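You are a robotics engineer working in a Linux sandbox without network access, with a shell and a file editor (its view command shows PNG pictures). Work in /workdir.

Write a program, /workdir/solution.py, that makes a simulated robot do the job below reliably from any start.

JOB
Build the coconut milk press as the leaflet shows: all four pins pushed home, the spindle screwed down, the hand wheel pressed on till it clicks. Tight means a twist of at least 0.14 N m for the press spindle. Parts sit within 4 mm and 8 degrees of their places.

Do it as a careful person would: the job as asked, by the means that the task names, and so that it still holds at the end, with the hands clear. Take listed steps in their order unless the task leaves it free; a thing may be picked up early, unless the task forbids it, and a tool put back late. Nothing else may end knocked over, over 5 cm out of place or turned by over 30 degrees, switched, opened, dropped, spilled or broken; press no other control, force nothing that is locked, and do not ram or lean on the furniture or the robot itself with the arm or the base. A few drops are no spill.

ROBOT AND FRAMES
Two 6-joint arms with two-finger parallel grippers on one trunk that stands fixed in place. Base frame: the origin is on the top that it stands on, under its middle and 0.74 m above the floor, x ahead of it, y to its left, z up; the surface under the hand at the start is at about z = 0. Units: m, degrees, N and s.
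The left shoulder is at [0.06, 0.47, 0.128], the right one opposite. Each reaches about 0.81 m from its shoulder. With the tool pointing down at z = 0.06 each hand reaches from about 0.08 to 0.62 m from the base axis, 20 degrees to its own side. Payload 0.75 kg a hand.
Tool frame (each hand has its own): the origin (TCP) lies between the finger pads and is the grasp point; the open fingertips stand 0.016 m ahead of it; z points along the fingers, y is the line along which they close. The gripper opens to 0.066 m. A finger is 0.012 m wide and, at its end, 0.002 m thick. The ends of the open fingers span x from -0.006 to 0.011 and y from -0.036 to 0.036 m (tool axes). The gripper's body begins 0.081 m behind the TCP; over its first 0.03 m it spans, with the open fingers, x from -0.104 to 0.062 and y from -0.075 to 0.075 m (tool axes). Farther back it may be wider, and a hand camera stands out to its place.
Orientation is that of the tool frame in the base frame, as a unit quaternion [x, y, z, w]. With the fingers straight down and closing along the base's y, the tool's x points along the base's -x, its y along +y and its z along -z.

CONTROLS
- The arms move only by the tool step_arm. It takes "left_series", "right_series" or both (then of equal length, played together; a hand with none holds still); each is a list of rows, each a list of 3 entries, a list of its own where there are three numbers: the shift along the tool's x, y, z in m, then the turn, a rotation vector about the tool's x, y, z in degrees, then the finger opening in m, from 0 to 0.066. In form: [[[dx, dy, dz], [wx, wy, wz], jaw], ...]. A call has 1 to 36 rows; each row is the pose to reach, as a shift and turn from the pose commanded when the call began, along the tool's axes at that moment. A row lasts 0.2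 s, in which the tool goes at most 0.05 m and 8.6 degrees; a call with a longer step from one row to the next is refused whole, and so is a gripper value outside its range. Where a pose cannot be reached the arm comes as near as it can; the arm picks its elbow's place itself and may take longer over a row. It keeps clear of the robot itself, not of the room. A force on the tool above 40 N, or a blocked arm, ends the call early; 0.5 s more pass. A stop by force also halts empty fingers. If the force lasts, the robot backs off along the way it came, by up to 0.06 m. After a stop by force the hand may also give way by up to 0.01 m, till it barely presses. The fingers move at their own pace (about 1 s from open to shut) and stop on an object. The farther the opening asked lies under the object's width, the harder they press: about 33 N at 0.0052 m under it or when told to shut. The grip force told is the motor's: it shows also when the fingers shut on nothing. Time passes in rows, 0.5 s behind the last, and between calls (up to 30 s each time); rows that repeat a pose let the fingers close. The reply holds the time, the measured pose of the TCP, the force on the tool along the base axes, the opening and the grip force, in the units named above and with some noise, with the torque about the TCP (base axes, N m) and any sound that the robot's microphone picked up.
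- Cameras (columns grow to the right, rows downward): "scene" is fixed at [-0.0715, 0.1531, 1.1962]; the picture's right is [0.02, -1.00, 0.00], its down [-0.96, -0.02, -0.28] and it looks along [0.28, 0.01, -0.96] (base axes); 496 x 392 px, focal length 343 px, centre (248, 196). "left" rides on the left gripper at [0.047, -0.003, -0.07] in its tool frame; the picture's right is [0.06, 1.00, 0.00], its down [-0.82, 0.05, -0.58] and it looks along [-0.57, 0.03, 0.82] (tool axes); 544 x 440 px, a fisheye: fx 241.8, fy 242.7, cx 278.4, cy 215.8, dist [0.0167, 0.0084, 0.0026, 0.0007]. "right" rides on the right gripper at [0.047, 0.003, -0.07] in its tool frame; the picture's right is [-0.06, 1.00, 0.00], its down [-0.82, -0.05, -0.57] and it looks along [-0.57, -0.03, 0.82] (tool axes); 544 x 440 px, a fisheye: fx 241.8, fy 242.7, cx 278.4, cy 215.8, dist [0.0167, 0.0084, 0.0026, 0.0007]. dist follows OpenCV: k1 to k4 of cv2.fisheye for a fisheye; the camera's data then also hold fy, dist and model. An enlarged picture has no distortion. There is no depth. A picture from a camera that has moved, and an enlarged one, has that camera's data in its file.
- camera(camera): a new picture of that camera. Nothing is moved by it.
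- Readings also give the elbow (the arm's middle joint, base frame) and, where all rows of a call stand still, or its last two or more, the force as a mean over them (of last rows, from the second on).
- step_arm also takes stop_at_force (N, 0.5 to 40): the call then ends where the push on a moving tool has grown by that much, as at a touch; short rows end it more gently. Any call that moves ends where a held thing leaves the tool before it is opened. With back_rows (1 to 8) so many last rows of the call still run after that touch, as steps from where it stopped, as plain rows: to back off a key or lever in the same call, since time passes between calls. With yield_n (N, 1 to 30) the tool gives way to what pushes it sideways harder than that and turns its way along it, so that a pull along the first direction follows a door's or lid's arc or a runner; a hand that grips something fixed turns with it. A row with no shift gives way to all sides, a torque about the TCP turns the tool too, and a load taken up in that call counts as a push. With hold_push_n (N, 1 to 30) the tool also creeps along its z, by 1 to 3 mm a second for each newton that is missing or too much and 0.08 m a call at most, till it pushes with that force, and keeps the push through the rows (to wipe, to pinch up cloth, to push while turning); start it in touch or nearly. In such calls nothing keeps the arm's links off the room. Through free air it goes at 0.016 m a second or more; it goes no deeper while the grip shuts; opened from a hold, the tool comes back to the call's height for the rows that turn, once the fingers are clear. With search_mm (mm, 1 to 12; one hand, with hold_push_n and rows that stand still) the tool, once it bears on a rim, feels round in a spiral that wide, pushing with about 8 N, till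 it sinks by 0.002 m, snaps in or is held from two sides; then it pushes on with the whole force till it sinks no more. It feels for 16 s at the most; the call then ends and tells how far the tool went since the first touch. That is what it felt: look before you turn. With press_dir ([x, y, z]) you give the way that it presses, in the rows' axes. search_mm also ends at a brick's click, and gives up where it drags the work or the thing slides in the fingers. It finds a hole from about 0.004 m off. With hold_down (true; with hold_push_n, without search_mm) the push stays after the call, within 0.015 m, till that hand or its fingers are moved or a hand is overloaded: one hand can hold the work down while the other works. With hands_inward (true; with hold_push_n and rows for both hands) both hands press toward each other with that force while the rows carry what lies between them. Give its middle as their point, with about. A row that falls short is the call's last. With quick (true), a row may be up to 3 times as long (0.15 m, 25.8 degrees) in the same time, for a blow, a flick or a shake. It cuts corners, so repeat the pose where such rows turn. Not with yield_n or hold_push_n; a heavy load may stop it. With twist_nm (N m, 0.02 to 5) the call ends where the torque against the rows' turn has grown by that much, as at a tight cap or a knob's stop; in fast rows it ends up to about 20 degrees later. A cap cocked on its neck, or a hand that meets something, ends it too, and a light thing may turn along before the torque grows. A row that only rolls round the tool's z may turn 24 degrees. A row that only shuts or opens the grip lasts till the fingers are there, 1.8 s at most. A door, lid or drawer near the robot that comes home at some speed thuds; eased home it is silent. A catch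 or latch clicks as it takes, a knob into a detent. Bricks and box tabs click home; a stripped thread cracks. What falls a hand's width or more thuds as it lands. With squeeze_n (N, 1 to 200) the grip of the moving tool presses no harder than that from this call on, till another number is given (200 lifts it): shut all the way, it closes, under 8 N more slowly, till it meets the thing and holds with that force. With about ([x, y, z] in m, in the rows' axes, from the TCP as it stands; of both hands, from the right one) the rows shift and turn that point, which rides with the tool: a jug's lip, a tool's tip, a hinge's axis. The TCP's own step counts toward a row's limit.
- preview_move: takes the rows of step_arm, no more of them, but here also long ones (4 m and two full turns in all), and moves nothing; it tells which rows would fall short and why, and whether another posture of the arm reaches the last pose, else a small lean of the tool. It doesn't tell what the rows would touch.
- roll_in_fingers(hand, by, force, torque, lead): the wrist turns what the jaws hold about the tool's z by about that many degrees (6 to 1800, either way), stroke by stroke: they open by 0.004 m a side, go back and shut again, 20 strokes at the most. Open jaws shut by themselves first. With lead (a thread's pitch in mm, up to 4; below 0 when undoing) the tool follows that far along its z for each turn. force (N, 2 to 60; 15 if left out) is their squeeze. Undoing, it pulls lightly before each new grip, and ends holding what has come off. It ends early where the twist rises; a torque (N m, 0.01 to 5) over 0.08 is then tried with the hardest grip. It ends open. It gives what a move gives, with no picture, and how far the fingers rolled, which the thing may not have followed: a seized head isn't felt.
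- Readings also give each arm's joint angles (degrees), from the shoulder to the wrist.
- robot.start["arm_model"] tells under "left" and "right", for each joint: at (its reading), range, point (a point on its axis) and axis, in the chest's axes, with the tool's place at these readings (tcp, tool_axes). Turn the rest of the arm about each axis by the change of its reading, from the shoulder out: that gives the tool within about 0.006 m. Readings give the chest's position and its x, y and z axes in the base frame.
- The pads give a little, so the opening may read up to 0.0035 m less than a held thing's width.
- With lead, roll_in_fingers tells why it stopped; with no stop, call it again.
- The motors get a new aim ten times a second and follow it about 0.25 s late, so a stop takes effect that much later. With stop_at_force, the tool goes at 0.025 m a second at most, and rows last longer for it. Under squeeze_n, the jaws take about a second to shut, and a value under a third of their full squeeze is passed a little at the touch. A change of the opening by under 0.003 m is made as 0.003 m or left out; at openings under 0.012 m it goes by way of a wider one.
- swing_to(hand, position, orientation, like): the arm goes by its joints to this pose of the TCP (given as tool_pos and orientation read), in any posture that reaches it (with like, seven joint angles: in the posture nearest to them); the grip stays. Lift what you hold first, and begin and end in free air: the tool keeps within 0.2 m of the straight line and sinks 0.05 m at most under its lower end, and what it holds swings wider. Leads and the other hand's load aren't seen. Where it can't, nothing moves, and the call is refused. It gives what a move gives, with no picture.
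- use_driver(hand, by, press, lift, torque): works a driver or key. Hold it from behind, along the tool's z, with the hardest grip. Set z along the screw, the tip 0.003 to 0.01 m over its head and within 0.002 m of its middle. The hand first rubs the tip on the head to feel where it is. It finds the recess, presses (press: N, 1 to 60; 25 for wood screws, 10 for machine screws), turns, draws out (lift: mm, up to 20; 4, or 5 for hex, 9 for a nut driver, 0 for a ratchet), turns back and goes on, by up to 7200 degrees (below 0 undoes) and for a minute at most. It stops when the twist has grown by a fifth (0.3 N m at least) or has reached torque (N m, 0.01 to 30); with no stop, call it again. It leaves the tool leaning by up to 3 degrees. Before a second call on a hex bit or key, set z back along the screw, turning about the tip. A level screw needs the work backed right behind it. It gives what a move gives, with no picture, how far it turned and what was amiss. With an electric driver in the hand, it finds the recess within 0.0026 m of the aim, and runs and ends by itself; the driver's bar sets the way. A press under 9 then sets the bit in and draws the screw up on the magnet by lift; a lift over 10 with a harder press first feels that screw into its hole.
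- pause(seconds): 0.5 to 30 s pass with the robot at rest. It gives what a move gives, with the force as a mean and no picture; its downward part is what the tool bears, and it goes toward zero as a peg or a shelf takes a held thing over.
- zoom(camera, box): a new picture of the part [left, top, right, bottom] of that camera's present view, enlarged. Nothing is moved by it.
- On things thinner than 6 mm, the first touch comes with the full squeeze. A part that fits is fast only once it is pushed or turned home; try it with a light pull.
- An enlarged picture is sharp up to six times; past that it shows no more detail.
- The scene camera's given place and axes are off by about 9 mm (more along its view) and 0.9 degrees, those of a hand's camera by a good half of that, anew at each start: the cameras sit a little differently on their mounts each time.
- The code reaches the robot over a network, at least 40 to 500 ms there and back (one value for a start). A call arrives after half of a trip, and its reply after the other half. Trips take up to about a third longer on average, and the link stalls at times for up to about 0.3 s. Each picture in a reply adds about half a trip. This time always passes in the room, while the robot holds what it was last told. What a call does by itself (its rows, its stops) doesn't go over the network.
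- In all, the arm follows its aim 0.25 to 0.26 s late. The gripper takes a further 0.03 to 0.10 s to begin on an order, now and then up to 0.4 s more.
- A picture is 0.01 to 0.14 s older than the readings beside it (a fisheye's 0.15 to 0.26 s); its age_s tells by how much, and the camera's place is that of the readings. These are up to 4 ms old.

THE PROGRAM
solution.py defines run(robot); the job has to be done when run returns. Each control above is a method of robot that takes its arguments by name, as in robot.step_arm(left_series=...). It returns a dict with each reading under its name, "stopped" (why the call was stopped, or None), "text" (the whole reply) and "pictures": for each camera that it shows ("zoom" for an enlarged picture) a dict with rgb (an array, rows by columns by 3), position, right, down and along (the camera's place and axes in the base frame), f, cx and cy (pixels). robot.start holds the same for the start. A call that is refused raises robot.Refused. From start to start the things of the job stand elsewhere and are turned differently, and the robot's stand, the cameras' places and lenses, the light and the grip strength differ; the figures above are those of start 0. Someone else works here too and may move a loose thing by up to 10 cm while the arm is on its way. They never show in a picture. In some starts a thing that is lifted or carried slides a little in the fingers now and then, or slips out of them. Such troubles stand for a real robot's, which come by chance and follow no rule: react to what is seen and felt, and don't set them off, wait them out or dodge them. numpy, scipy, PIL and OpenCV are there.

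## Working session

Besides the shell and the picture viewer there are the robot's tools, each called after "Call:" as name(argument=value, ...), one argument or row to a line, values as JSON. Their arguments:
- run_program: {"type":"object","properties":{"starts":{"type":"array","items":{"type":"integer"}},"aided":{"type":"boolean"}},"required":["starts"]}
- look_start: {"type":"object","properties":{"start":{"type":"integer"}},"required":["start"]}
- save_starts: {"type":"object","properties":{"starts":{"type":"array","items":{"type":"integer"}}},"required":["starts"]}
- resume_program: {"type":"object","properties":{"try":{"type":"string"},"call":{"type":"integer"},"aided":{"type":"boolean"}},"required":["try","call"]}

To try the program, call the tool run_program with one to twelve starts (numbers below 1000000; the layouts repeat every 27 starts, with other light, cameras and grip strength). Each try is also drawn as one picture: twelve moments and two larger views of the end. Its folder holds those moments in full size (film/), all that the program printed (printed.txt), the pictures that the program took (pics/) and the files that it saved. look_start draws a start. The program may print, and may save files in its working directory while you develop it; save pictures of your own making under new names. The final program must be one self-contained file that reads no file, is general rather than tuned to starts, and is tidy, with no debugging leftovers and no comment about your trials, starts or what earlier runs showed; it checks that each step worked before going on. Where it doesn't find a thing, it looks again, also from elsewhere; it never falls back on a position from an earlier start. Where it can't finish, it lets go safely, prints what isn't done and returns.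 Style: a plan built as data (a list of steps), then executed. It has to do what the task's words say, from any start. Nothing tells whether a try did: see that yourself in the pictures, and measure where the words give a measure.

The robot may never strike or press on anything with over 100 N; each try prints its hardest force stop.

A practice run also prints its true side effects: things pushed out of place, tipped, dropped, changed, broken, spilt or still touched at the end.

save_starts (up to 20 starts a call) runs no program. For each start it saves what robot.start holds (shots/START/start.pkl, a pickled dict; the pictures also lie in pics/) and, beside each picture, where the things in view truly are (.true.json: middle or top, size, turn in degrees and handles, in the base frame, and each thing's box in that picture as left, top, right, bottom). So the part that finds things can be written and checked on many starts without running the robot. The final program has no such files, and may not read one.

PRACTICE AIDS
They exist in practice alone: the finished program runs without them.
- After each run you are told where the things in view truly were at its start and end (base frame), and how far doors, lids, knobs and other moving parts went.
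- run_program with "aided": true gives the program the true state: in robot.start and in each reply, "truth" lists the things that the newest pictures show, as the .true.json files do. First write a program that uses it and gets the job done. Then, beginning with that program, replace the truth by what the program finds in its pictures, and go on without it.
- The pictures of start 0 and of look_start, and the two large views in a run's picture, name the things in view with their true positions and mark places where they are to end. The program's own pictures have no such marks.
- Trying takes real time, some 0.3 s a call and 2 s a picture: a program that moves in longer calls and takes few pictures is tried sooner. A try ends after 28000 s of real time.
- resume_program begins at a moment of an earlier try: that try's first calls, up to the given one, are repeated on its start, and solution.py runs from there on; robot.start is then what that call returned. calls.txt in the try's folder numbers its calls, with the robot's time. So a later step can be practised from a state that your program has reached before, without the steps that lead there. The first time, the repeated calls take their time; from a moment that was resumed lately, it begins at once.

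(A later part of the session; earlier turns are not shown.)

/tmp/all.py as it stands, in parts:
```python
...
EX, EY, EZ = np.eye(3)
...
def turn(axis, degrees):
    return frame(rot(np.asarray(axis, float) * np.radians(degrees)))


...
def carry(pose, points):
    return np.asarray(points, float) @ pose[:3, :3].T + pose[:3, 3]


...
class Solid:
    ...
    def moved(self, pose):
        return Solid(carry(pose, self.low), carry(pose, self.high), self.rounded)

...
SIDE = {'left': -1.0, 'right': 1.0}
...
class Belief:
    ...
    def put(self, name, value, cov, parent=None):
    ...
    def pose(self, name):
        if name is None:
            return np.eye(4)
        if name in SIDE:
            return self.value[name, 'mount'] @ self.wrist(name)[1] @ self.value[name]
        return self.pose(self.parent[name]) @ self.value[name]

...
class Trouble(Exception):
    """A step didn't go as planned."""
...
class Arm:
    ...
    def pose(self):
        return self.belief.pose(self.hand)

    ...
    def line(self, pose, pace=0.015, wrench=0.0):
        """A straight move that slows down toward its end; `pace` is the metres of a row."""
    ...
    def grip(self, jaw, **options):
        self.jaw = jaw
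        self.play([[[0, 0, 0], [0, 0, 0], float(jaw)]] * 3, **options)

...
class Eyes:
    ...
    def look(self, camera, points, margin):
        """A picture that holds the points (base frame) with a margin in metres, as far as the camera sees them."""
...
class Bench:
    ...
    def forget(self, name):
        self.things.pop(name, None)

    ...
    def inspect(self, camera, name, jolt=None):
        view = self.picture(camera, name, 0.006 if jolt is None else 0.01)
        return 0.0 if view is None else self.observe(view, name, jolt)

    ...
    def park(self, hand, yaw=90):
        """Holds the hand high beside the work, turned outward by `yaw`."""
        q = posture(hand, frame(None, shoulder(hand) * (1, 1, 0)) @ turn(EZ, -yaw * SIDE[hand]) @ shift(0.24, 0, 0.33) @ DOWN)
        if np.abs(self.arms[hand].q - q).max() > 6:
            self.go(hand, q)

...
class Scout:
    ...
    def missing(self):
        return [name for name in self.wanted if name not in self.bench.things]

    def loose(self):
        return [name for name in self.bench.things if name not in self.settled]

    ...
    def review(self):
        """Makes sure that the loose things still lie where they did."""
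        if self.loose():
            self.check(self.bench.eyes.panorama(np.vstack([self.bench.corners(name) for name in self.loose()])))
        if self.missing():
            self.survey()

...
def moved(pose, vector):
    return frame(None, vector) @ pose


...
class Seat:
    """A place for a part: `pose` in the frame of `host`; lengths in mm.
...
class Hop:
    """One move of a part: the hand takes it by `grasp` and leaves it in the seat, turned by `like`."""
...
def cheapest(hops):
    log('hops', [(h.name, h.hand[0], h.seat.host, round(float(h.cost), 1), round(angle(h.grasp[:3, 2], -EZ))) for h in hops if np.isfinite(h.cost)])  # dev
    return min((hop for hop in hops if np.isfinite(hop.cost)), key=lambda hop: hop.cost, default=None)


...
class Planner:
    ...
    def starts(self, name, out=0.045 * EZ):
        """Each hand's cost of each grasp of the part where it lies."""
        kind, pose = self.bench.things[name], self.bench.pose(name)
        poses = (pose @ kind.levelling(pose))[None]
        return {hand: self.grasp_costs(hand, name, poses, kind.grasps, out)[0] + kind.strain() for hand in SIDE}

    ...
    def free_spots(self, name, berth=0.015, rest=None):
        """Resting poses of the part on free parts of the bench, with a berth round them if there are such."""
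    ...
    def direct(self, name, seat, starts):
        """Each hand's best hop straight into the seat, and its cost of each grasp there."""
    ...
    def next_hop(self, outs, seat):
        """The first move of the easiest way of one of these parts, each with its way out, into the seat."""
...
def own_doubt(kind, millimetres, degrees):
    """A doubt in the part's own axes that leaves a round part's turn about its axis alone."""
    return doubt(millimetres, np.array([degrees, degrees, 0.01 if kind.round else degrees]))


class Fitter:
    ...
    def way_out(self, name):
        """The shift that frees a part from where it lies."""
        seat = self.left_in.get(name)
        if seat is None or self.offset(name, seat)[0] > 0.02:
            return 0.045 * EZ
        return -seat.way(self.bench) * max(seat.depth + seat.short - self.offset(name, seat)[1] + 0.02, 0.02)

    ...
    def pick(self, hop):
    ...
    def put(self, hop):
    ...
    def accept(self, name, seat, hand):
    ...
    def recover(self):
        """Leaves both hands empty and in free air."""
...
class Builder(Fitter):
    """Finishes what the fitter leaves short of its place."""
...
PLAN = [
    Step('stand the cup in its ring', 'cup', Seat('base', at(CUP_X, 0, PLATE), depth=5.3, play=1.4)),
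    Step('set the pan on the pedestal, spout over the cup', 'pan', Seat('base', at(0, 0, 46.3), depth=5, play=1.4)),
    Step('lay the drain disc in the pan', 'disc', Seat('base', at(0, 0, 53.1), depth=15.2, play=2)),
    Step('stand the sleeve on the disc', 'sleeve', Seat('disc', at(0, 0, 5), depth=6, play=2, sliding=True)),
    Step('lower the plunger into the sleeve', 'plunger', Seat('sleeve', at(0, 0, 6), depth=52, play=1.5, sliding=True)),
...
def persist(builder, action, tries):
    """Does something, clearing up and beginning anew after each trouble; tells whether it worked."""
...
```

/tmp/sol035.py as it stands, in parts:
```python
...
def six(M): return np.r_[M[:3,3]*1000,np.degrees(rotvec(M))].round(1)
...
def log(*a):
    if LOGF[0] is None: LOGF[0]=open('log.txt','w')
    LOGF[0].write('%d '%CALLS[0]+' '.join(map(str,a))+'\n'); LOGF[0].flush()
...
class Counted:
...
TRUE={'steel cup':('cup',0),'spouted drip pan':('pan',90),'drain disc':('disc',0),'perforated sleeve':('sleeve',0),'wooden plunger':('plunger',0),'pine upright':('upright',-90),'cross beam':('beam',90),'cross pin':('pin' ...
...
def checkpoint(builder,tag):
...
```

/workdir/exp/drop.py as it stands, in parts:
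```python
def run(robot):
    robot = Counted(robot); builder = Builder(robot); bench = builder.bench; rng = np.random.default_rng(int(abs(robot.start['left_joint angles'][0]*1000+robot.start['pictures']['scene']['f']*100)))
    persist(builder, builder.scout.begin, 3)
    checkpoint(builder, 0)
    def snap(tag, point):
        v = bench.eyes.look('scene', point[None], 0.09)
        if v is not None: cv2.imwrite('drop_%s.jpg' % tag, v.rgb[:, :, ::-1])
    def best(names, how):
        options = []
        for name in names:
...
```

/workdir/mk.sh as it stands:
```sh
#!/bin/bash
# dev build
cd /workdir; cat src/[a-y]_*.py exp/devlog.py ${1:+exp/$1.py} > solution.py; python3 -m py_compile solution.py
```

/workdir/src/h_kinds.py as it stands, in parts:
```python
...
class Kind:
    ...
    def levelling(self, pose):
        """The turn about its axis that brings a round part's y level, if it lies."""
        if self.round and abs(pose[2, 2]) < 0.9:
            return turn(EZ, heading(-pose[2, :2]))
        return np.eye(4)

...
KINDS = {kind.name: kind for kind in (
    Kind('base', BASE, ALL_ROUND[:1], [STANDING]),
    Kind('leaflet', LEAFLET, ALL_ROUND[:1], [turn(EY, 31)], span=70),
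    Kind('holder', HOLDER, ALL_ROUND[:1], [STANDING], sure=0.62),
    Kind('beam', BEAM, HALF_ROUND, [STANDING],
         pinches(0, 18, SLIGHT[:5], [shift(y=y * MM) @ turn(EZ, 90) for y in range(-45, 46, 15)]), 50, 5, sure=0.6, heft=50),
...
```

```bash
cd /workdir && cat src/f_plan.py src/g_motion.py
```

```text
# ---------------------------------------------------------------- keeping clear of things

FAR = 0.06
FINGER_BALLS = np.array([(-3.7, 1.3, 15, 2.3), (6.5, 1.3, 15, 2.3), (-3, 3.5, 7, 3.5), (7, 3.5, 7, 3.5),
                         (-6, 6, -3, 5), (8, 6, -3, 5), (-10, 11, -18, 8), (10, 11, -18, 8), (-16, 15, -40, 12),
                         (16, 15, -40, 12), (-8, 16, -62, 13), (8, 16, -62, 13)]) * MM
PALM_BALLS = np.array([(x, y, -85, 15) for x in (-8, 8) for y in (-63, -38, -13, 13, 38, 63)]
                      + [(x, y, z, 18) for x, z in ((-82, -120), (-101, -111)) for y in (-10, 10)]
                      + [(50, 0, -82, 13), (30, 0, -86, 9), (-24, 0, -110, 25), (-5, 0, -112, 24), (-57, 0, -123, 15),
                         (0, 0, -155, 42), (0, 0, -198, 38)]) * MM
FOOT_STEPS = np.array([(111, 88), (63, 144)]) * MM
LINK_BALLS = {1: [(0, 0, 0.17), (0, 0, 0.24), (0.03, 0, 0.3)], 2: [(0, 0, z) for z in (0, 0.06, 0.12, 0.18, 0.24)]}


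def hand_balls(width):
    """Balls (x, y, z, radius) in the tool frame that fill the hand."""
    return np.vstack([PALM_BALLS] + [(FINGER_BALLS + (0, width / 2, 0, 0)) * (1, side, 1, 1) for side in (-1, 1)])


def carry_all(poses, points):
    return points @ np.swapaxes(poses[..., :3, :3], -1, -2) + poses[..., None, :3, 3]


def foot_room(hand, q, balls):
    """The room, cautiously reckoned, between the hand at these joint readings and the barred zone round its arm's foot."""
    balls = balls[:len(PALM_BALLS) + 2 * len(FINGER_BALLS)]
    points = carry_all(tool_at(hand, q), balls[:, :3])
    radii = np.linalg.norm(points[..., :2] - shoulder(hand)[:2], axis=-1)
    beyond = np.stack([radii, points[..., 2]], -1)[..., None, :] - FOOT_STEPS
    distance = (np.linalg.norm(np.maximum(beyond, 0), axis=-1) + np.minimum(beyond.max(-1), 0)).min(-1)
    return ((distance - balls[:, 3]).min(-1) - 2 * MM) / 2


SQUARE, TALLEST = 0.01, 0.27
SQUARES = np.moveaxis(np.mgrid[-0.1:0.9:SQUARE, -0.9:1.0:SQUARE, 0:1], 0, -1)[:, :, 0]


class Clutter:
    """What stands on the bench without a known shape, as a height over each of its squares."""

    def __init__(self, heights):
        self.heights = heights  # dev
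        free = np.arange(0.001, 0.6, SQUARE) > heights[..., None]
        self.field = (ndimage.distance_transform_edt(free).astype(np.float32) - 0.7) * SQUARE

    def distance(self, points):
        return ndimage.map_coordinates(self.field, (points - SQUARES[0, 0]).T / SQUARE, order=1, mode='nearest')


class Obstacles:
    """The bench, things of known shape on it, and unknown clutter; for an arm with this mount and these joint errors."""

    def __init__(self, bodies, clutter=None, floor=0.0, mount=np.eye(4), errors=0.0):
        self.bodies, self.clutter, self.floor, self.mount, self.errors = bodies, clutter, floor, mount, errors

    def distance(self, points):
        result = np.minimum(points[:, 2] - self.floor, 2 * FAR)
        if self.clutter is not None:
            result = np.minimum(result, self.clutter.distance(points))
        x, y, z = np.ascontiguousarray(points.T)
        for shape, pose in self.bodies:
            corners = carry(pose, shape.corners)
            low, high = corners.min(0) - FAR, corners.max(0) + FAR
            i = np.flatnonzero((x > low[0]) & (x < high[0]) & (y > low[1]) & (y < high[1]) & (z < high[2]))
            if len(i):
                result[i] = np.minimum(result[i], shape.distance(carry(inv(pose), points[i])))
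        return result

    def room(self, poses, balls):
        """The free room round balls that ride with each pose."""
        points = carry_all(poses, balls[:, :3])
        return (self.distance(points.reshape(-1, 3)).reshape(points.shape[:-1]) - balls[:, 3]).min(-1)

    def arm_room(self, hand, q, balls):
        frames = self.mount @ chain(hand, q)
        links = [self.room(frames[:, k], np.c_[spots, np.full(len(spots), 0.045)]) for k, spots in LINK_BALLS.items()]
        return np.min(links + [foot_room(hand, q - self.errors, balls), self.room(frames[:, 6], balls)], axis=0)


def joint_length(hand, a, b):
    """A rough measure of how far the arm's parts travel between postures, in metres."""
    return np.linalg.norm((a - b) * np.radians([0.45, 0.45, 0.4, 0.22, 0.25, 0.1]), axis=-1)


def find_way(hand, start, goal, obstacles, balls, margin=0.022):
    """Postures from start to goal between which straight joint moves keep clear; None if there are none."""
    ends = np.array([start, goal])
    places, rooms = tool_at(hand, ends)[:, :3, 3], obstacles.arm_room(hand, ends, balls)

    def clear(q):
        away = np.linalg.norm(tool_at(hand, q)[:, None, :3, 3] - places, axis=2)
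        return obstacles.arm_room(hand, q, balls) >= np.minimum((rooms + 0.12 * away).min(1) - 2 * MM, margin)

    def free(a, b):
        return clear(np.linspace(a, b, int(joint_length(hand, a, b) / 0.012) + 3)).all()

    if free(start, goal):
        return ends
    for count, spread in ((60, 1.0), (200, 2.0), (500, 3.5)):
        part = DICE.choice([0, 1, 0, 1, 0.25, 0.5, 0.75], count)[:, None]
        tools = tool_at(hand, start + (goal - start) * part + DICE.normal(size=(count, 6)) * spread * (4, 0, 0, 6, 8, 10))
        inward = (shoulder(hand) - tools[:, :3, 3]) * (1, 1, 0) * DICE.uniform(-0.05, 0.25 * spread, (count, 1)).clip(None, 0.6)
        tools[:, :3, 3] += inward + EZ * DICE.uniform(0, 0.25, (count, 1))
        nodes = posture(hand, tools)
        nodes = nodes[leeway(nodes) > 0]
        nodes = np.vstack([ends, nodes[clear(nodes)]]) if len(nodes) else ends
        lengths = joint_length(hand, nodes[:, None], nodes) + 0.08
        lengths[0, 1] = lengths[1, 0] = np.inf
        checked = set()
        for _ in range(count + 60):
            before = dijkstra(lengths, indices=1, return_predecessors=True)[1]
            if before[0] < 0:
                break
            way = [0]
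            while way[-1] != 1:
                way.append(before[way[-1]])
            for i, j in zip(way, way[1:]):
                if (i, j) not in checked and not free(nodes[i], nodes[j]):
                    lengths[i, j] = lengths[j, i] = np.inf
                    break
                checked |= {(i, j), (j, i)}
            else:
                return nodes[way]
    return None


def awkwardness(hand, tools, obstacles, balls, least=1.5 * MM):
    """What speaks against each tool pose; infinite where it is out of reach or too close to something."""
    shape, tools = tools.shape[:-2], tools.reshape(-1, 4, 4)
    q = posture(hand, inv(obstacles.mount) @ tools)
    spare = leeway(q)
    cost = np.full(len(q), np.inf)
    i = np.flatnonzero((spare > 0) & (tools[:, 2, 2] < 0.1))
    if len(i):
        room = obstacles.arm_room(hand, q[i], balls)
        tilt = np.degrees(np.arccos(np.clip(-tools[i, 2, 2], -1, 1)))
        cramp = np.where(room < least - 3 * MM, np.inf, 5 * np.maximum(least - room, 0) / MM)
        cost[i] = (cramp + (tilt / 45) ** 2 + 0.5 * (q[i, 3] / 120) ** 2 + 0.3 * (q[i, 5] / 150) ** 2 + 5 * tools[i, 2, 1] ** 2
                   + 2 * np.exp(-spare[i] / 7) + 2 * np.exp(-np.maximum(room, 0) / 0.007) + 5 * np.exp((22 - q[i, 2]) / 16))
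    return cost.reshape(shape)


# ---------------------------------------------------------------- moving an arm

OPEN = 0.066
SAG = np.array([0, 0.18, 0.095, 0.53, 0.1, 0])
DRAG, DRAG_LOAD = np.array([0.11, 0.4, 0.4, 0.11, 0.2, 0.17]), np.array([0, 0.085, 0, 0, 0, 0])
SOFTNESS = np.array([0.33, 0.21, 0.13, 0.67, 0.37, 0.7])


class Trouble(Exception):
    """A step didn't go as planned."""


class Stopped(Trouble):
    """The robot ended a move early."""


class Link:
    """Calls the robot and hands each reply's readings to the belief."""

    def __init__(self, robot, belief):
        self.robot, self.belief, self.sounds = robot, belief, ''
        self.note(robot.start)

    def hear(self, reply):
        self.sounds += str(reply.get('heard') or '')
        return reply

    def note(self, reply):
        self.reply = reply
        for hand in SIDE:
            self.belief.read(hand, read_joints(reply, hand))
        return reply

    def call(self, name, **arguments):
        return self.note(self.hear(getattr(self.robot, name)(**arguments)))


class Arm:
    """Moves an arm's true joints and tool, making up for its sag and friction."""

    def __init__(self, link, hand):
        self.link, self.belief, self.hand = link, link.belief, hand
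        self.jaw, self.learnt, self.way = OPEN, np.zeros((2, 6)), np.zeros(6)
        self.aim, self.sure = tool_at(hand, self.order(self.q, self.way)), False

    @property
    def q(self):
        return self.belief.wrist(self.hand)[0]

    @property
    def pose(self):
        return self.belief.pose(self.hand)

    @property
    def width(self):
        return self.link.reply[self.hand + '_width']

    def order(self, q, way, wrench=0.0):
        """The joint aim that holds the true joints at q, coming this way and pushing with this wrench."""
        weight = weight_torque(self.hand, q)
        lag = way * (DRAG + DRAG_LOAD * np.abs(weight)) + ((1 - way) * self.learnt[0] + (1 + way) * self.learnt[1]) / 2
        push = SOFTNESS * (levers(self.hand, q).T @ (np.zeros(6) + wrench))
        return q - self.belief.error(self.hand, q) - SAG * weight + lag + push

    def solve(self, pose):
        return posture(self.hand, inv(self.belief.value[self.hand, 'mount']) @ pose @ inv(self.belief.value[self.hand]))

    def send(self, orders, **options):
        """Plays joint aims as rows, with more rows where a step is too long."""
        poses = [self.aim]
        for pose in tool_at(self.hand, np.array(orders)):
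            start, (metres, degrees) = poses[-1], gap(poses[-1], pose)
            count = int(max(metres / 0.048, degrees / 8.3)) + 1
            poses += [blend(start, pose, (k + 1) / count) for k in range(count)]
        for first in range(1, len(poses), 36):
            steps = [untwist(inv(self.aim) @ pose) for pose in poses[first:first + 36]]
            rows = [[step[:3].tolist(), np.degrees(step[3:]).tolist(), float(self.jaw)] for step in steps]
            self.play(rows, **options)
            self.aim = poses[first + len(rows) - 1]

    def play(self, rows, **options):
        reply = self.link.call('step_arm', **{self.hand + '_series': rows}, **options)
        if reply['stopped']:
            self.aim, self.sure = read_tool(reply, self.hand), False
            raise Stopped('the %s arm was %s' % (self.hand, reply['stopped']))
        if 'out of reach' in reply['text']:
            self.aim, self.sure = tool_at(self.hand, self.order(self.q, self.way)), False
            raise Trouble('the %s arm fell short of its aim' % self.hand)

    def regain(self):
        """After a stop, swings on the spot, so that the aim is known exactly again."""
        if not self.sure:
            self.learnt[:] = 0
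            aim = tool_at(self.hand, self.order(self.q, np.zeros(6)))
            with contextlib.suppress(self.link.robot.Refused):
                self.link.call('swing_to', hand=self.hand, position=aim[:3, 3].tolist(), like=np.insert(self.q, 2, 0).tolist(),
                               orientation=Rotation.from_matrix(aim[:3, :3]).as_quat().tolist())
                self.aim, self.sure = aim, True

    def follow(self, path, wrench=0.0, **options):
        """Runs through postures, a row each, and eases the joints at the end so that they don't creep on."""
        path = np.vstack([self.q, path])
        orders = []
        for before, q in zip(path, path[1:]):
            self.way = np.tanh((q - before) / 0.03)
            orders.append(self.order(q, self.way, wrench))
        self.send(orders + orders[-1:] * 2 + [self.order(path[-1], 0.3 * self.way, wrench)], **options)

    def travel(self, way):
        """Straight joint moves from one posture to the next, each eased in and out."""
        path = []
        for start, end in zip(way, way[1:]):
            count = int(max(joint_length(self.hand, start, end) / 0.026, np.abs(end - start).max() / 5.5)) + 2
            path += [start + (end - start) * (1 - np.cos(np.pi * (k + 1) / count)) / 2 for k in range(count)]
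        self.follow(np.array(path))

    def line(self, pose, pace=0.015, wrench=0.0):
        """A straight move that slows down toward its end; `pace` is the metres of a row."""
        start, (metres, degrees) = self.pose, gap(self.pose, pose)
        count = int(max(metres / pace, degrees / 5)) + 1
        parts = np.sin(np.arange(1, count + 1) / count * np.pi / 2)
        path = self.solve(np.array([blend(start, pose, part) for part in parts]))
        if leeway(path).min() < -5:
            raise Trouble('the %s arm cannot reach that far' % self.hand)
        self.follow(path, wrench)

    def stir(self, pose, way, radius, force):
        """Presses along `way` while the tool goes once round a small circle about the pose."""
        u = unit(np.cross(way, (0.3, 0.9, 0.2)))
        rounds = [radius * (u * np.cos(a) + np.cross(way, u) * np.sin(a)) for a in np.radians(np.arange(0, 400, 36))]
        self.follow(self.solve(np.array([frame(None, off) @ pose for off in rounds + [np.zeros(3)]])), np.r_[way * force, 0, 0, 0])

    def nudge(self, pose, point, wrench=0.0):
        """One correcting move, by as few joints as will bring the point (tool frame) to its place."""
        now, q = self.pose, self.q
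        slope = np.radians(adjoint(frame(None, -now[:3, :3] @ point)) @ levers(self.hand, q))
        weights = np.r_[1, 1, 0.6, 0.05, 0.05, 0.05] / MM
        miss = np.r_[carry(pose, point) - carry(now, point), rotvec(pose[:3, :3] @ now[:3, :3].T)] * weights
        slope = slope * weights[:, None]
        steps = SUBSETS * np.linalg.solve(SUBSETS[:, :, None] * (slope.T @ slope) * SUBSETS[:, None] + 0.05 * np.eye(6),
                                          (SUBSETS * (slope.T @ miss))[..., None])[..., 0]
        noise = SUBSETS @ ((slope ** 2).sum(0) * 0.05 ** 2)
        step = steps[(((steps @ slope.T - miss) ** 2).sum(1) + noise).argmin()]
        way = np.sign(step)
        self.send([self.order(q + step, way, wrench)] * 3 + [self.order(q + step, 0.3 * way, wrench)])
        return way, q + step - self.q

    def learn(self, way, short):
        for side, moved in enumerate((way < -0.5, way > 0.5)):
            self.learnt[side] += moved * np.clip(0.6 * short, -0.4, 0.4)

    def settle(self, pose, point=np.zeros(3), tolerance=0.5 * MM, tries=10):
        """Corrects the tool in free air till a point that rides with it lies at its place."""
        far = 0
        for k in range(tries):
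            miss = carry(pose, point) - carry(self.pose, point)
            if norm(miss * (1, 1, 0.5)) < tolerance * (1 + 0.1 * k) and gap(pose, self.pose)[1] < 1.0 + 0.1 * k:
                return
            far = far + 1 if norm(miss) > 4.5 * MM else 0
            if far > 3:
                self.learnt[:] = 0
                raise Trouble('something holds the %s arm up' % self.hand)
            self.learn(*self.nudge(pose, point))

    def grip(self, jaw, **options):
        self.jaw = jaw
        self.play([[[0, 0, 0], [0, 0, 0], float(jaw)]] * 3, **options)

    def relax(self):
        """Lets the joints rest where they are, pressing on nothing."""
        self.send([self.order(self.q, np.zeros(6))] * 2)


SUBSETS = (np.arange(64)[:, None] >> np.arange(6) & 1).astype(float)


# ---------------------------------------------------------------- looking

def fisheye(lens, xy):
    radius = np.linalg.norm(xy, axis=-1, keepdims=True) + 1e-9
    theta = np.arctan(radius)
    bent = theta * (1 + sum(k * theta ** (2 * i + 2) for i, k in enumerate(lens['dist'])))
    return xy * bent / radius * (lens['f'], lens['fy']) + (lens['cx'], lens['cy'])


class Eyes:
    """Takes enlarged pictures of chosen places."""

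    def __init__(self, link):
        self.link, self.belief = link, link.belief
        self.lenses = link.robot.start['pictures']
        self.given = {hand: inv(read_tool(link.reply, hand)) @ read_camera(self.lenses[hand]) for hand in SIDE}
        self.given['scene'] = read_camera(self.lenses['scene'])
        for camera in self.given:
            self.doubt_camera(camera)

    def doubt_camera(self, camera):
        name = camera, 'camera'
        cov = doubt(np.array([4, 4, 8]), 0.6) if camera in SIDE else doubt(np.array([9, 9, 18]), 1.0)
        self.belief.put(name, self.belief.value.get(name, self.given[camera]), cov, camera if camera in SIDE else None)

    def pose(self, camera):
        return self.belief.pose((camera, 'camera'))

    def zoom(self, camera, box):
        height, width = self.lenses[camera]['rgb'].shape[:2]
        box = np.clip(np.round(box), 0, (width, height) * 2).astype(int)
        if min(box[2:] - box[:2]) < 12:
            return None
        picture = self.link.hear(self.link.robot.zoom(camera=camera, box=box.tolist()))['pictures']['zoom']
        if camera in SIDE:
            self.belief.read(camera, posture(camera, read_camera(picture) @ inv(self.given[camera])))
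        view = View(picture['rgb'], picture['f'], (picture['cx'] - 0.5, picture['cy'] - 0.5), camera)
        view.readings = dict(self.belief.readings)
        view.widths = {hand: self.link.reply[hand + '_width'] for hand in SIDE}
        return view

    def look(self, camera, points, margin):
        """A picture that holds the points (base frame) with a margin in metres, as far as the camera sees them."""
        local = carry(inv(self.pose(camera)), points)
        depth = np.maximum(local[:, 2:], 0.02)
        xy, lens = local[:, :2] / depth, self.lenses[camera]
        low, high = np.clip([(xy - margin / depth).min(0), (xy + margin / depth).max(0)], -1.5, 1.5)
        if camera not in SIDE:
            half = max((high - low) / (2.53, 2)) * np.array([1.265, 1])
            corners = ((low + high) / 2 + [-half, half]) * lens['f'] + (lens['cx'], lens['cy'])
            return self.zoom(camera, corners.ravel())
        half = max(max(high - low) / 2, 0.17)
        corners = fisheye(lens, (low + high) / 2 + half * np.array([(-1, -1), (1, -1), (1, 1), (-1, 1)]))
        return self.zoom(camera, [corners[[0, 3], 0].max(), corners[:2, 1].max(), corners[1:3, 0].min(), corners[2:, 1].min()])

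    def panorama(self, points, detail=1.1 * MM):
        """The scene camera's view of the points, put together from enlarged pictures."""
        lens, local = self.lenses['scene'], carry(inv(self.pose('scene')), points)
        size, centre = np.array(lens['rgb'].shape[1::-1]), np.array([lens['cx'], lens['cy']])
        pixels = local[:, :2] / local[:, 2:] * lens['f'] + centre
        pixels = pixels[((pixels > 0) & (pixels < size)).all(1)]
        tile = np.round(size * min(detail * lens['f'] / np.median(local[:, 2]), 1))
        low, high = np.maximum(pixels.min(0) - 4, 0), np.minimum(pixels.max(0) + 4, size)
        scale = size[0] / tile[0]
        rgb = np.zeros((*((high - low) * scale).astype(int)[::-1], 3), np.uint8)
        focal, middle = lens['f'] * scale, (centre - low) * scale - 0.5
        starts = [np.linspace(a, max(a, b - t), int(np.ceil((b - a) / (t - 3)))) for a, b, t in zip(low, high, tile)]
        for corner in np.minimum([(u, v) for u in starts[0] for v in starts[1]], size - tile):
            if (np.abs(pixels - corner - tile / 2) < tile / 2).all(1).any():
                part = self.zoom('scene', np.r_[corner, corner + tile])
                warp = np.c_[np.eye(2) * focal / part.focal, middle - part.centre * focal / part.focal]
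                cv2.warpAffine(part.rgb, warp, rgb.shape[1::-1], rgb, borderMode=cv2.BORDER_TRANSPARENT)
        view = View(rgb, focal, middle, 'scene')
        view.readings, view.widths = part.readings, part.widths
        return view
```

```bash
cd /workdir && cat > exp/drop2.py <<'E'


def run(robot):
    robot = Counted(robot); builder = Builder(robot); bench = builder.bench; rng = np.random.default_rng(int(abs(robot.start['left_joint angles'][0]*1000+robot.start['pictures']['scene']['f']*100)))
    persist(builder, builder.scout.begin, 3)
    checkpoint(builder, 0)
    def snap(tag, point):
        v = bench.eyes.look('scene', point[None], 0.12)
        if v is not None: cv2.imwrite('drop_%s.jpg' % tag, v.rgb[:, :, ::-1])
    def best(names, how):
        options = []
        for name in names:
            kind = bench.things[name]; st = builder.planner.starts(name)
            for hand in SIDE:
                c = st[hand] + how(kind); i = c.argmin()
                options.append(Hop(name, hand, kind.levelling(bench.pose(name)) @ kind.grasps[i], Seat(None, np.eye(4), 3, 4), np.eye(4), c[i]))
        return cheapest(options)
    def truth(kname):
        out = [t for t in robot.truth or [] if TRUE.get(t['name'], (0,))[0] == kname]
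        for t in out: log('TRUTH', t['name'], t['centre'], t['yaw'], t['tilt'])
        return out
    for k, (kname, tilt) in enumerate([('wheel', 20), ('upright', 20), ('wheel', 25), ('sleeve', 0), ('plunger', 0), ('disc', 0), ('pan', 0), ('beam', 0), ('spindle', 0), ('wheel', 20)]):
        state = {}
        def drop():
            names = [n for n in KINDS[kname].names if n in builder.scout.loose()]
            hop = best(names, lambda kind: rng.uniform(0, 1.0, len(kind.grasps))) if names else None
            if hop is None: return
            arm = bench.arms[hop.hand]; state['at'] = carry(bench.pose(hop.name), bench.things[hop.name].shape.middle)
            h = rng.uniform(0.025, 0.045)
            builder.way_out = lambda name: h * EZ
            builder.check_hold = lambda *a: None
            try: builder.pick(hop)
            finally: del builder.way_out, builder.check_hold
            if tilt:
                with contextlib.suppress(Trouble):
                    arm.line(arm.pose @ turn(EY, tilt * (1 if (arm.pose @ turn(EY, 10))[2, 2] < arm.pose[2, 2] else -1)))
            arm.grip(bench.things[hop.name].jaw)
            builder.retreats[hop.hand] = moved(arm.pose, 0.03 * EZ), bench.things[hop.name].jaw
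            log('DROPPED', k, hop.name, 'h %.0f' % (h * 1000), state['at'] * 1000)
            bench.forget(hop.name); state['name'] = hop.name
        persist(builder, drop, 2)
        if 'name' not in state: continue
        def find():
            builder.recover()
            for hand in SIDE: bench.park(hand)
            snap('%d_%s' % (k, kname), state['at'])
            truth(kname)
            builder.scout.review()
            log('MISSING', builder.scout.missing())
        persist(builder, find, 2)
        checkpoint(builder, k + 1)
        builder.scout.wanted = [n for n in builder.scout.wanted if n in bench.things]
        name = state['name']
        if name not in bench.things: continue
        def relay():
            kind = bench.things[name]; st = builder.planner.starts(name)
            hops = [h for spot in builder.planner.free_spots(name, 0.05, kind.rests[0])[:8] for h in builder.planner.direct(name, Seat(None, spot, 3, 4), st)[0]]
            hop = cheapest(hops)
            builder.pick(hop); builder.put(hop)
            bench.inspect(hop.hand, hop.name, own_doubt(kind, 3, 5))
            log('RELAID', name, six(bench.pose(name))); truth(kname)
        def fit():
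            while True:
                hop = builder.planner.next_hop({name: builder.way_out(name)}, PLAN[5].seat)
                if hop is None: raise Trouble('no hop')
                builder.pick(hop); builder.put(hop)
                if hop.seat.host: break
                bench.inspect(hop.hand, hop.name, own_doubt(bench.things[hop.name], 3, 5))
            builder.accept(hop.name, hop.seat, hop.hand); log('FITTED', name); truth(kname)
        if kname == 'wheel' and bench.pose(name)[2, 2] < 0.9: persist(builder, relay, 3)
        if kname == 'upright' and abs(bench.pose(name)[2, 2]) < 0.9: persist(builder, fit, 3)
E
./mk.sh drop2
```

```text
(no output)
```

Call:
run_program(
  starts=[0,3,7,13,9,11],
  aided=true,
)

```text
start 0: the program crashed; ended at 351 s after 146 calls; force stops 0; side effects: none; picture: runs/038_start0/film.png
truly, at the start (base frame, m): steel cup middle [0.164, 0.137, 0.017], turned 15.0 degrees; spouted drip pan middle [0.347, -0.009, 0.011], turned -46.0 degrees; drain disc middle [0.403, -0.174, 0.015], turned 22.0 degrees; perforated sleeve middle [0.179, -0.164, 0.029], turned -28.0 degrees; wooden plunger middle [0.586, 0.549, 0.035], turned 103.0 degrees; pine upright middle [0.566, 0.434, 0.086], turned -36.0 degrees; pine upright middle [0.348, 0.638, 0.086], turned 127.0 degrees; cross beam middle [0.415, 0.362, 0.016], turned -4.0 degrees; cross pin middle [0.211, 0.566, 0.014], turned -69.0 degrees; cross pin middle [0.224, 0.532, 0.014], turned -69.0 degrees; cross pin middle [0.237, 0.499, 0.014], turned -69.0 degrees; cross pin middle [0.25, 0.465, 0.014], turned -69.0 degrees; press spindle middle [0.162, 0.287, 0.013], turned 162.0 degrees; hand wheel middle [0.396, 0.568, 0.015], turned -165.0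 degrees; steel spindle middle [0.385, -0.445, 0.085], turned -90.0 degrees; toothed fin middle [0.253, -0.464, 0.032], turned 180.0 degrees
truly, at the end (base frame, m): steel cup middle [0.164, 0.137, 0.017], turned 15.0 degrees; spouted drip pan middle [0.347, -0.009, 0.011], turned -46.0 degrees; drain disc middle [0.403, -0.174, 0.015], turned 22.0 degrees; perforated sleeve middle [0.179, -0.164, 0.029], turned -28.0 degrees; wooden plunger middle [0.586, 0.549, 0.035], turned 103.0 degrees; pine upright middle [0.566, 0.434, 0.086], turned -36.0 degrees; pine upright middle [0.35, 0.617, 0.013], turned 126.0 degrees; cross beam middle [0.415, 0.362, 0.016], turned -4.0 degrees; cross pin middle [0.211, 0.566, 0.014], turned -69.0 degrees; cross pin middle [0.224, 0.532, 0.014], turned -69.0 degrees; cross pin middle [0.237, 0.499, 0.014], turned -69.0 degrees; cross pin middle [0.25, 0.465, 0.014], turned -69.0 degrees; press spindle middle [0.162, 0.287, 0.013], turned 162.0 degrees; hand wheel middle [0.417, 0.559, 0.015], turned -163.0 degrees; coconut candy carton middle [0.215, 0.695, 0.016], turned -2.0 degrees; pin rest middle [0.23, 0.515, 0.01], turned -69.0 degrees
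truly, parts that move: brown mailer right inner wall turns from 90 (shut) to 0 (open) degrees: 0 at the start, 0 to 0 on the way, 0 at the end; brown mailer right wall top turns from 90 (shut) to 0 (open) degrees: 0 at the start, 0 to 0 on the way, 0 at the end
Trouble: the upright 1 is not where it was.
Traceback (most recent call last):
  File "solution.py", line 2841, in run
    if kname == 'upright' and abs(bench.pose(name)[2, 2]) < 0.9: persist(builder, fit, 3)
                                                                 ~~~~~~~^^^^^^^^^^^^^^^^^
  File "solution.py", line 2640, in persist
    action()
    ~~~~~~^^
  File "solution.py", line 2834, in fit
    hop = builder.planner.next_hop({name: builder.way_out(name)}, PLAN[5].seat)
  File "solution.py", line 2039, in next_hop
    starts = {name: self.starts(name, out) for name, out in outs.items()}
                    ~~~~~~~~~~~^^^^^^^^^^^
  File "solution.py", line 1978, in starts
    kind, pose = self.bench.things[name], self.bench.pose(name)
                 ~~~~~~~~~~~~~~~~~^^^^^^
KeyError: 'upright 1'

start 3: the program crashed; ended at 864 s after 433 calls; force stops 0; side effects: none; picture: runs/038_start3/film.png
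truly, at the start (base frame, m): steel cup middle [0.269, -0.087, 0.017], turned 111.0 degrees; spouted drip pan middle [0.434, -0.13, 0.011], turned -90.0 degrees; drain disc middle [0.403, -0.282, 0.015], turned -11.0 degrees; perforated sleeve middle [0.179, -0.247, 0.029], turned 9.0 degrees; wooden plunger middle [0.413, 0.523, 0.035], turned 30.0 degrees; pine upright middle [0.057, 0.224, 0.086], turned 142.0 degrees; pine upright middle [0.111, 0.223, 0.086], turned 149.0 degrees; cross beam middle [0.36, 0.261, 0.016], turned 3.0 degrees; cross pin middle [0.261, 0.486, 0.014], turned -104.0 degrees; cross pin middle [0.252, 0.451, 0.014], turned -104.0 degrees; cross pin middle [0.243, 0.416, 0.014], turned -104.0 degrees; cross pin middle [0.234, 0.381, 0.014], turned -104.0 degrees; press spindle middle [0.612, 0.375, 0.013], turned -28.0 degrees; hand wheel middle [0.537, 0.551, 0.015], turned 90.0 degrees; steel spindle middle [0.385, -0.545, 0.085], turned -90.0 degrees; brass back plate middle [0.435, -0.395, 0.02], turned 0.0 degrees
truly, at the end (base frame, m): steel cup middle [0.269, -0.087, 0.017], turned 111.0 degrees; spouted drip pan middle [0.434, -0.133, 0.011], turned -93.0 degrees; drain disc middle [0.405, -0.283, 0.015], turned -11.0 degrees; perforated sleeve middle [0.145, -0.213, 0.029], turned 5.0 degrees; wooden plunger middle [0.412, 0.523, 0.035], turned 25.0 degrees; pine upright middle [0.057, 0.224, 0.086], turned 142.0 degrees; pine upright middle [0.395, -0.005, 0.102], turned -90.0 degrees; cross beam middle [0.357, 0.277, 0.016], turned 14.0 degrees; cross pin middle [0.261, 0.486, 0.014], turned -104.0 degrees; cross pin middle [0.252, 0.451, 0.014], turned -104.0 degrees; cross pin middle [0.243, 0.416, 0.014], turned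 -104.0 degrees; cross pin middle [0.234, 0.381, 0.014], turned -104.0 degrees; press spindle middle [0.615, 0.359, 0.013], turned -31.0 degrees; hand wheel middle [0.57, 0.573, 0.019], turned 78.0 degrees; steel spindle middle [0.385, -0.545, 0.085], turned -90.0 degrees; toothed fin middle [0.253, -0.602, 0.032], turned 180.0 degrees
truly, parts that move: brown mailer right inner wall turns from 90 (shut) to 0 (open) degrees: 0 at the start, 0 to 0 on the way, 0 at the end; brown mailer right wall top turns from 90 (shut) to 0 (open) degrees: 0 at the start, 0 to 0 on the way, 0 at the end; brown mailer right back ear turns from 90 (shut) to 0 (open) degrees: 0 at the start, 0 to 0 on the way, 0 at the end
Trouble: the wheel is not where it was.
Trouble: the left arm was stopped in row 6 (left hand): the held thing left the tool; the commanded pose is now the measured one.
Traceback (most recent call last):
  File "solution.py", line 2840, in run
    if kname == 'wheel' and bench.pose(name)[2, 2] < 0.9: persist(builder, relay, 3)
                                                          ~~~~~~~^^^^^^^^^^^^^^^^^^^
  File "solution.py", line 2640, in persist
    action()
    ~~~~~~^^
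  File "solution.py", line 2829, in relay
    builder.pick(hop); builder.put(hop)
    ~~~~~~~~~~~~^^^^^
  File "solution.py", line 2144, in pick
    bench, name, hand = self.bench, hop.name, hop.hand
                                    ^^^^^^^^
AttributeError: 'NoneType' object has no attribute 'name'

start 7: the program crashed; ended at 466 s after 189 calls; force stops 0; side effects: none; picture: runs/038_start7/film.png
truly, at the start (base frame, m): steel cup middle [0.212, 0.11, 0.017], turned -75.0 degrees; spouted drip pan middle [0.437, -0.129, 0.011], turned 104.0 degrees; drain disc middle [0.416, -0.272, 0.015], turned 66.0 degrees; perforated sleeve middle [0.221, -0.182, 0.029], turned -35.0 degrees; wooden plunger middle [0.579, 0.193, 0.035], turned -92.0 degrees; pine upright middle [0.352, 0.545, 0.086], turned -54.0 degrees; pine upright middle [0.342, 0.423, 0.086], turned -128.0 degrees; cross beam middle [0.264, 0.266, 0.016], turned -3.0 degrees; cross pin middle [0.24, 0.466, 0.014], turned -86.0 degrees; cross pin middle [0.242, 0.43, 0.014], turned -86.0 degrees; cross pin middle [0.245, 0.394, 0.014], turned -86.0 degrees; cross pin middle [0.247, 0.358, 0.014], turned -86.0 degrees; press spindle middle [0.481, 0.059, 0.013], turned 176.0 degrees; hand wheel middle [0.459, 0.471, 0.015], turned -92.0 degrees; upright holder middle [0.42, 0.355, 0.014], turned -90.0 degrees; pin rest middle [0.242, 0.412, 0.01], turned -86.0 degrees
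truly, at the end (base frame, m): steel cup middle [0.212, 0.11, 0.017], turned -75.0 degrees; spouted drip pan middle [0.437, -0.129, 0.011], turned 104.0 degrees; drain disc middle [0.416, -0.272, 0.015], turned 66.0 degrees; perforated sleeve middle [0.221, -0.182, 0.029], turned -35.0 degrees; wooden plunger middle [0.579, 0.193, 0.035], turned -92.0 degrees; pine upright middle [0.291, 0.509, 0.026], turned -55.0 degrees; pine upright middle [0.342, 0.423, 0.086], turned -128.0 degrees; cross beam middle [0.264, 0.266, 0.016], turned -3.0 degrees; cross pin middle [0.24, 0.466, 0.014], turned -86.0 degrees; cross pin middle [0.242, 0.43, 0.014], turned -86.0 degrees; cross pin middle [0.245, 0.394, 0.014], turned -86.0 degrees; cross pin middle [0.247, 0.358, 0.014], turned -86.0 degrees; press spindle middle [0.481, 0.059, 0.013], turned 176.0 degrees; hand wheel middle [0.481, 0.485, 0.019], turned -162.0 degrees; upright holder middle [0.42, 0.355, 0.014], turned -90.0 degrees; pin rest middle [0.242, 0.412, 0.01], turned -86.0 degrees
truly, parts that move: brown mailer right inner wall turns from 90 (shut) to 0 (open) degrees: 0 at the start, 0 to 0 on the way, 0 at the end; brown mailer right wall top turns from 90 (shut) to 0 (open) degrees: 0 at the start, 0 to 0 on the way, 0 at the end; brown mailer right lid wing turns from 90 (shut) to 0 (open) degrees: 0 at the start, 0 to 0 on the way, 0 at the end
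Trouble: the wheel is not where it was.
Traceback (most recent call last):
  File "solution.py", line 2840, in run
    if kname == 'wheel' and bench.pose(name)[2, 2] < 0.9: persist(builder, relay, 3)
                                                          ~~~~~~~^^^^^^^^^^^^^^^^^^^
  File "solution.py", line 2640, in persist
    action()
    ~~~~~~^^
  File "solution.py", line 2826, in relay
    kind = bench.things[name]; st = builder.planner.starts(name)
           ~~~~~~~~~~~~^^^^^^
KeyError: 'wheel'

start 13: the program ran to its end; ended at 849 s after 436 calls; force stops 0; side effects: none; picture: runs/038_start13/film.png
truly, at the start (base frame, m): steel cup middle [0.211, 0.102, 0.017], turned -89.0 degrees; spouted drip pan middle [0.441, -0.14, 0.011], turned -85.0 degrees; drain disc middle [0.402, -0.279, 0.015], turned -14.0 degrees; perforated sleeve middle [0.241, -0.115, 0.029], turned -138.0 degrees; wooden plunger middle [0.596, 0.313, 0.035], turned 36.0 degrees; pine upright middle [0.477, 0.126, 0.086], turned 15.0 degrees; pine upright middle [0.481, 0.179, 0.086], turned -136.0 degrees; cross beam middle [0.366, 0.257, 0.016], turned 1.0 degrees; cross pin middle [0.162, 0.343, 0.014], turned -82.0 degrees; cross pin middle [0.167, 0.307, 0.014], turned -82.0 degrees; cross pin middle [0.172, 0.272, 0.014], turned -82.0 degrees; cross pin middle [0.177, 0.236, 0.014], turned -82.0 degrees; press spindle middle [0.128, 0.122, 0.013], turned 168.0 degrees; hand wheel middle [0.379, 0.536, 0.015], turned -147.0 degrees; upright holder middle [0.42, 0.355, 0.014], turned -90.0 degrees; pin rest middle [0.168, 0.289, 0.01], turned -82.0 degrees
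truly, at the end (base frame, m): steel cup middle [0.211, 0.102, 0.017], turned -89.0 degrees; spouted drip pan middle [0.44, -0.141, 0.011], turned -88.0 degrees; drain disc middle [0.403, -0.279, 0.015], turned -14.0 degrees; perforated sleeve middle [0.213, -0.127, 0.029], turned -140.0 degrees; wooden plunger middle [0.591, 0.314, 0.035], turned 37.0 degrees; pine upright middle [0.488, 0.146, 0.042], turned 26.0 degrees; pine upright middle [0.561, 0.14, 0.013], turned -177.0 degrees; cross beam middle [0.367, 0.258, 0.016], turned 3.0 degrees; cross pin middle [0.162, 0.343, 0.014], turned -82.0 degrees; cross pin middle [0.167, 0.307, 0.014], turned -82.0 degrees; cross pin middle [0.172, 0.272, 0.014], turned -82.0 degrees; cross pin middle [0.177, 0.236, 0.014], turned -82.0 degrees; press spindle middle [0.123, 0.129, 0.013], turned 170.0 degrees; hand wheel middle [0.412, 0.544, 0.015], turned -158.0 degrees; brown mailer right inner wall middle [0.103, 0.698, 0.002], turned to 0.0 degrees (shut 90.0, open 0.0); brown mailer right wall top middle [0.103, 0.73, 0.002], turned to 0.0 degrees (shut 90.0, open 0.0)
truly, parts that move: brown mailer right inner wall turns from 90 (shut) to 0 (open) degrees: 0 at the start, 0 to 0 on the way, 0 at the end; brown mailer right wall top turns from 90 (shut) to 0 (open) degrees: 0 at the start, 0 to 0 on the way, 0 at the end; brown mailer right lid wing turns from 90 (shut) to 0 (open) degrees: 0 at the start, 0 to 0 on the way, 0 at the end; brown mailer right front ear turns from 90 (shut) to 0 (open) degrees: -0 at the start, -0 to -0 on the way, -0 at the end

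start 9: the program ran to its end; ended at 874 s after 479 calls; force stops 0; side effects: none; picture: runs/038_start9/film.png
truly, at the start (base frame, m): steel cup middle [0.189, 0.048, 0.017], turned -75.0 degrees; spouted drip pan middle [0.372, -0.127, 0.011], turned 102.0 degrees; drain disc middle [0.406, -0.277, 0.015], turned -123.0 degrees; perforated sleeve middle [0.103, -0.163, 0.029], turned 28.0 degrees; wooden plunger middle [0.158, 0.233, 0.035], turned -92.0 degrees; pine upright middle [0.382, 0.449, 0.086], turned 20.0 degrees; pine upright middle [0.559, 0.178, 0.086], turned 111.0 degrees; cross beam middle [0.636, 0.33, 0.016], turned 99.0 degrees; cross pin middle [0.226, 0.471, 0.014], turned -88.0 degrees; cross pin middle [0.228, 0.435, 0.014], turned -88.0 degrees; cross pin middle [0.229, 0.4, 0.014], turned -88.0 degrees; cross pin middle [0.231, 0.364, 0.014], turned -88.0 degrees; press spindle middle [0.489, 0.146, 0.013], turned -35.0 degrees; hand wheel middle [0.263, 0.267, 0.015], turned 47.0 degrees; upright holder middle [0.42, 0.355, 0.014], turned -90.0 degrees; pin rest middle [0.228, 0.417, 0.01], turned -88.0 degrees
truly, at the end (base frame, m): steel cup middle [0.189, 0.048, 0.017], turned -75.0 degrees; spouted drip pan middle [0.371, -0.132, 0.011], turned 99.0 degrees; drain disc middle [0.406, -0.277, 0.015], turned -122.0 degrees; perforated sleeve middle [0.131, -0.196, 0.029], turned 47.0 degrees; wooden plunger middle [0.153, 0.245, 0.035], turned -91.0 degrees; pine upright middle [0.395, -0.005, 0.102], turned 90.0 degrees; pine upright middle [0.559, 0.178, 0.086], turned 111.0 degrees; cross beam middle [0.646, 0.332, 0.016], turned 100.0 degrees; cross pin middle [0.226, 0.471, 0.014], turned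 -88.0 degrees; cross pin middle [0.228, 0.435, 0.014], turned -88.0 degrees; cross pin middle [0.229, 0.4, 0.014], turned -88.0 degrees; cross pin middle [0.231, 0.364, 0.014], turned -88.0 degrees; press spindle middle [0.49, 0.12, 0.013], turned -35.0 degrees; hand wheel middle [0.097, 0.138, 0.015], turned 56.0 degrees; pin rest middle [0.228, 0.417, 0.01], turned -88.0 degrees; toothed fin middle [0.253, -0.678, 0.032], turned 180.0 degrees
truly, parts that move: brown mailer right inner wall turns from 90 (shut) to 0 (open) degrees: 0 at the start, 0 to 0 on the way, 0 at the end; brown mailer right wall top turns from 90 (shut) to 0 (open) degrees: 0 at the start, 0 to 0 on the way, 0 at the end; brown mailer right lid wing turns from 90 (shut) to 0 (open) degrees: 0 at the start, 0 to 0 on the way, 0 at the end; brown mailer right outer wall turns from 90 (shut) to 0 (open) degrees: -0 at the start, -0 to -0 on the way, -0 at the end; brown mailer right back ear turns from 90 (shut) to 0 (open) degrees: 0 at the start, 0 to 0 on the way, 0 at the end

start 11: the program crashed; ended at 641 s after 269 calls; force stops 0; side effects: none; picture: runs/038_start11/film.png
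truly, at the start (base frame, m): steel cup middle [0.173, 0.026, 0.017], turned -17.0 degrees; spouted drip pan middle [0.366, -0.139, 0.011], turned -104.0 degrees; drain disc middle [0.41, -0.278, 0.015], turned 106.0 degrees; perforated sleeve middle [0.163, -0.161, 0.029], turned 57.0 degrees; wooden plunger middle [0.277, 0.285, 0.035], turned 9.0 degrees; pine upright middle [0.574, 0.37, 0.086], turned -94.0 degrees; pine upright middle [0.057, 0.239, 0.086], turned 121.0 degrees; cross beam middle [0.609, 0.234, 0.016], turned -161.0 degrees; cross pin middle [0.257, 0.471, 0.014], turned -98.0 degrees; cross pin middle [0.252, 0.435, 0.014], turned -98.0 degrees; cross pin middle [0.247, 0.4, 0.014], turned -98.0 degrees; cross pin middle [0.242, 0.364, 0.014], turned -98.0 degrees; press spindle middle [0.226, 0.179, 0.013], turned -60.0 degrees; hand wheel middle [0.347, 0.581, 0.015], turned -65.0 degrees; steel spindle middle [0.385, -0.545, 0.085], turned -90.0 degrees; brass back plate middle [0.435, -0.395, 0.02], turned 0.0 degrees
truly, at the end (base frame, m): steel cup middle [0.173, 0.026, 0.017], turned -17.0 degrees; spouted drip pan middle [0.366, -0.139, 0.011], turned -104.0 degrees; drain disc middle [0.41, -0.278, 0.015], turned 106.0 degrees; perforated sleeve middle [0.163, -0.161, 0.029], turned 57.0 degrees; wooden plunger middle [0.277, 0.285, 0.035], turned 9.0 degrees; pine upright middle [0.574, 0.37, 0.086], turned -94.0 degrees; pine upright middle [0.371, 0.538, 0.015], turned 81.0 degrees; cross beam middle [0.609, 0.234, 0.016], turned -161.0 degrees; cross pin middle [0.257, 0.471, 0.014], turned -98.0 degrees; cross pin middle [0.252, 0.435, 0.014], turned -98.0 degrees; cross pin middle [0.247, 0.4, 0.014], turned -98.0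 degrees; cross pin middle [0.242, 0.364, 0.014], turned -98.0 degrees; press spindle middle [0.226, 0.179, 0.013], turned -60.0 degrees; hand wheel middle [0.162, 0.264, 0.019], turned -162.0 degrees; pin rest middle [0.249, 0.418, 0.01], turned -98.0 degrees; upright holder middle [0.42, 0.355, 0.014], turned -90.0 degrees
truly, parts that move: brown mailer right inner wall turns from 90 (shut) to 0 (open) degrees: 0 at the start, 0 to 0 on the way, 0 at the end; brown mailer right wall top turns from 90 (shut) to 0 (open) degrees: 0 at the start, 0 to 0 on the way, 0 at the end; brown mailer right lid wing turns from 90 (shut) to 0 (open) degrees: 0 at the start, 0 to 0 on the way, 0 at the end; brown mailer right back ear turns from 90 (shut) to 0 (open) degrees: 0 at the start, 0 to 0 on the way, 0 at the end
Trouble: the upright 2 has slid in the fingers.
Trouble: the hand missed the upright 2.
Trouble: the upright 2 is not where it was.
Trouble: the wheel is not where it was.
Traceback (most recent call last):
  File "solution.py", line 2840, in run
    if kname == 'wheel' and bench.pose(name)[2, 2] < 0.9: persist(builder, relay, 3)
                                                          ~~~~~~~^^^^^^^^^^^^^^^^^^^
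  File "solution.py", line 2640, in persist
    action()
    ~~~~~~^^
  File "solution.py", line 2826, in relay
    kind = bench.things[name]; st = builder.planner.starts(name)
           ~~~~~~~~~~~~^^^^^^
KeyError: 'wheel'
```

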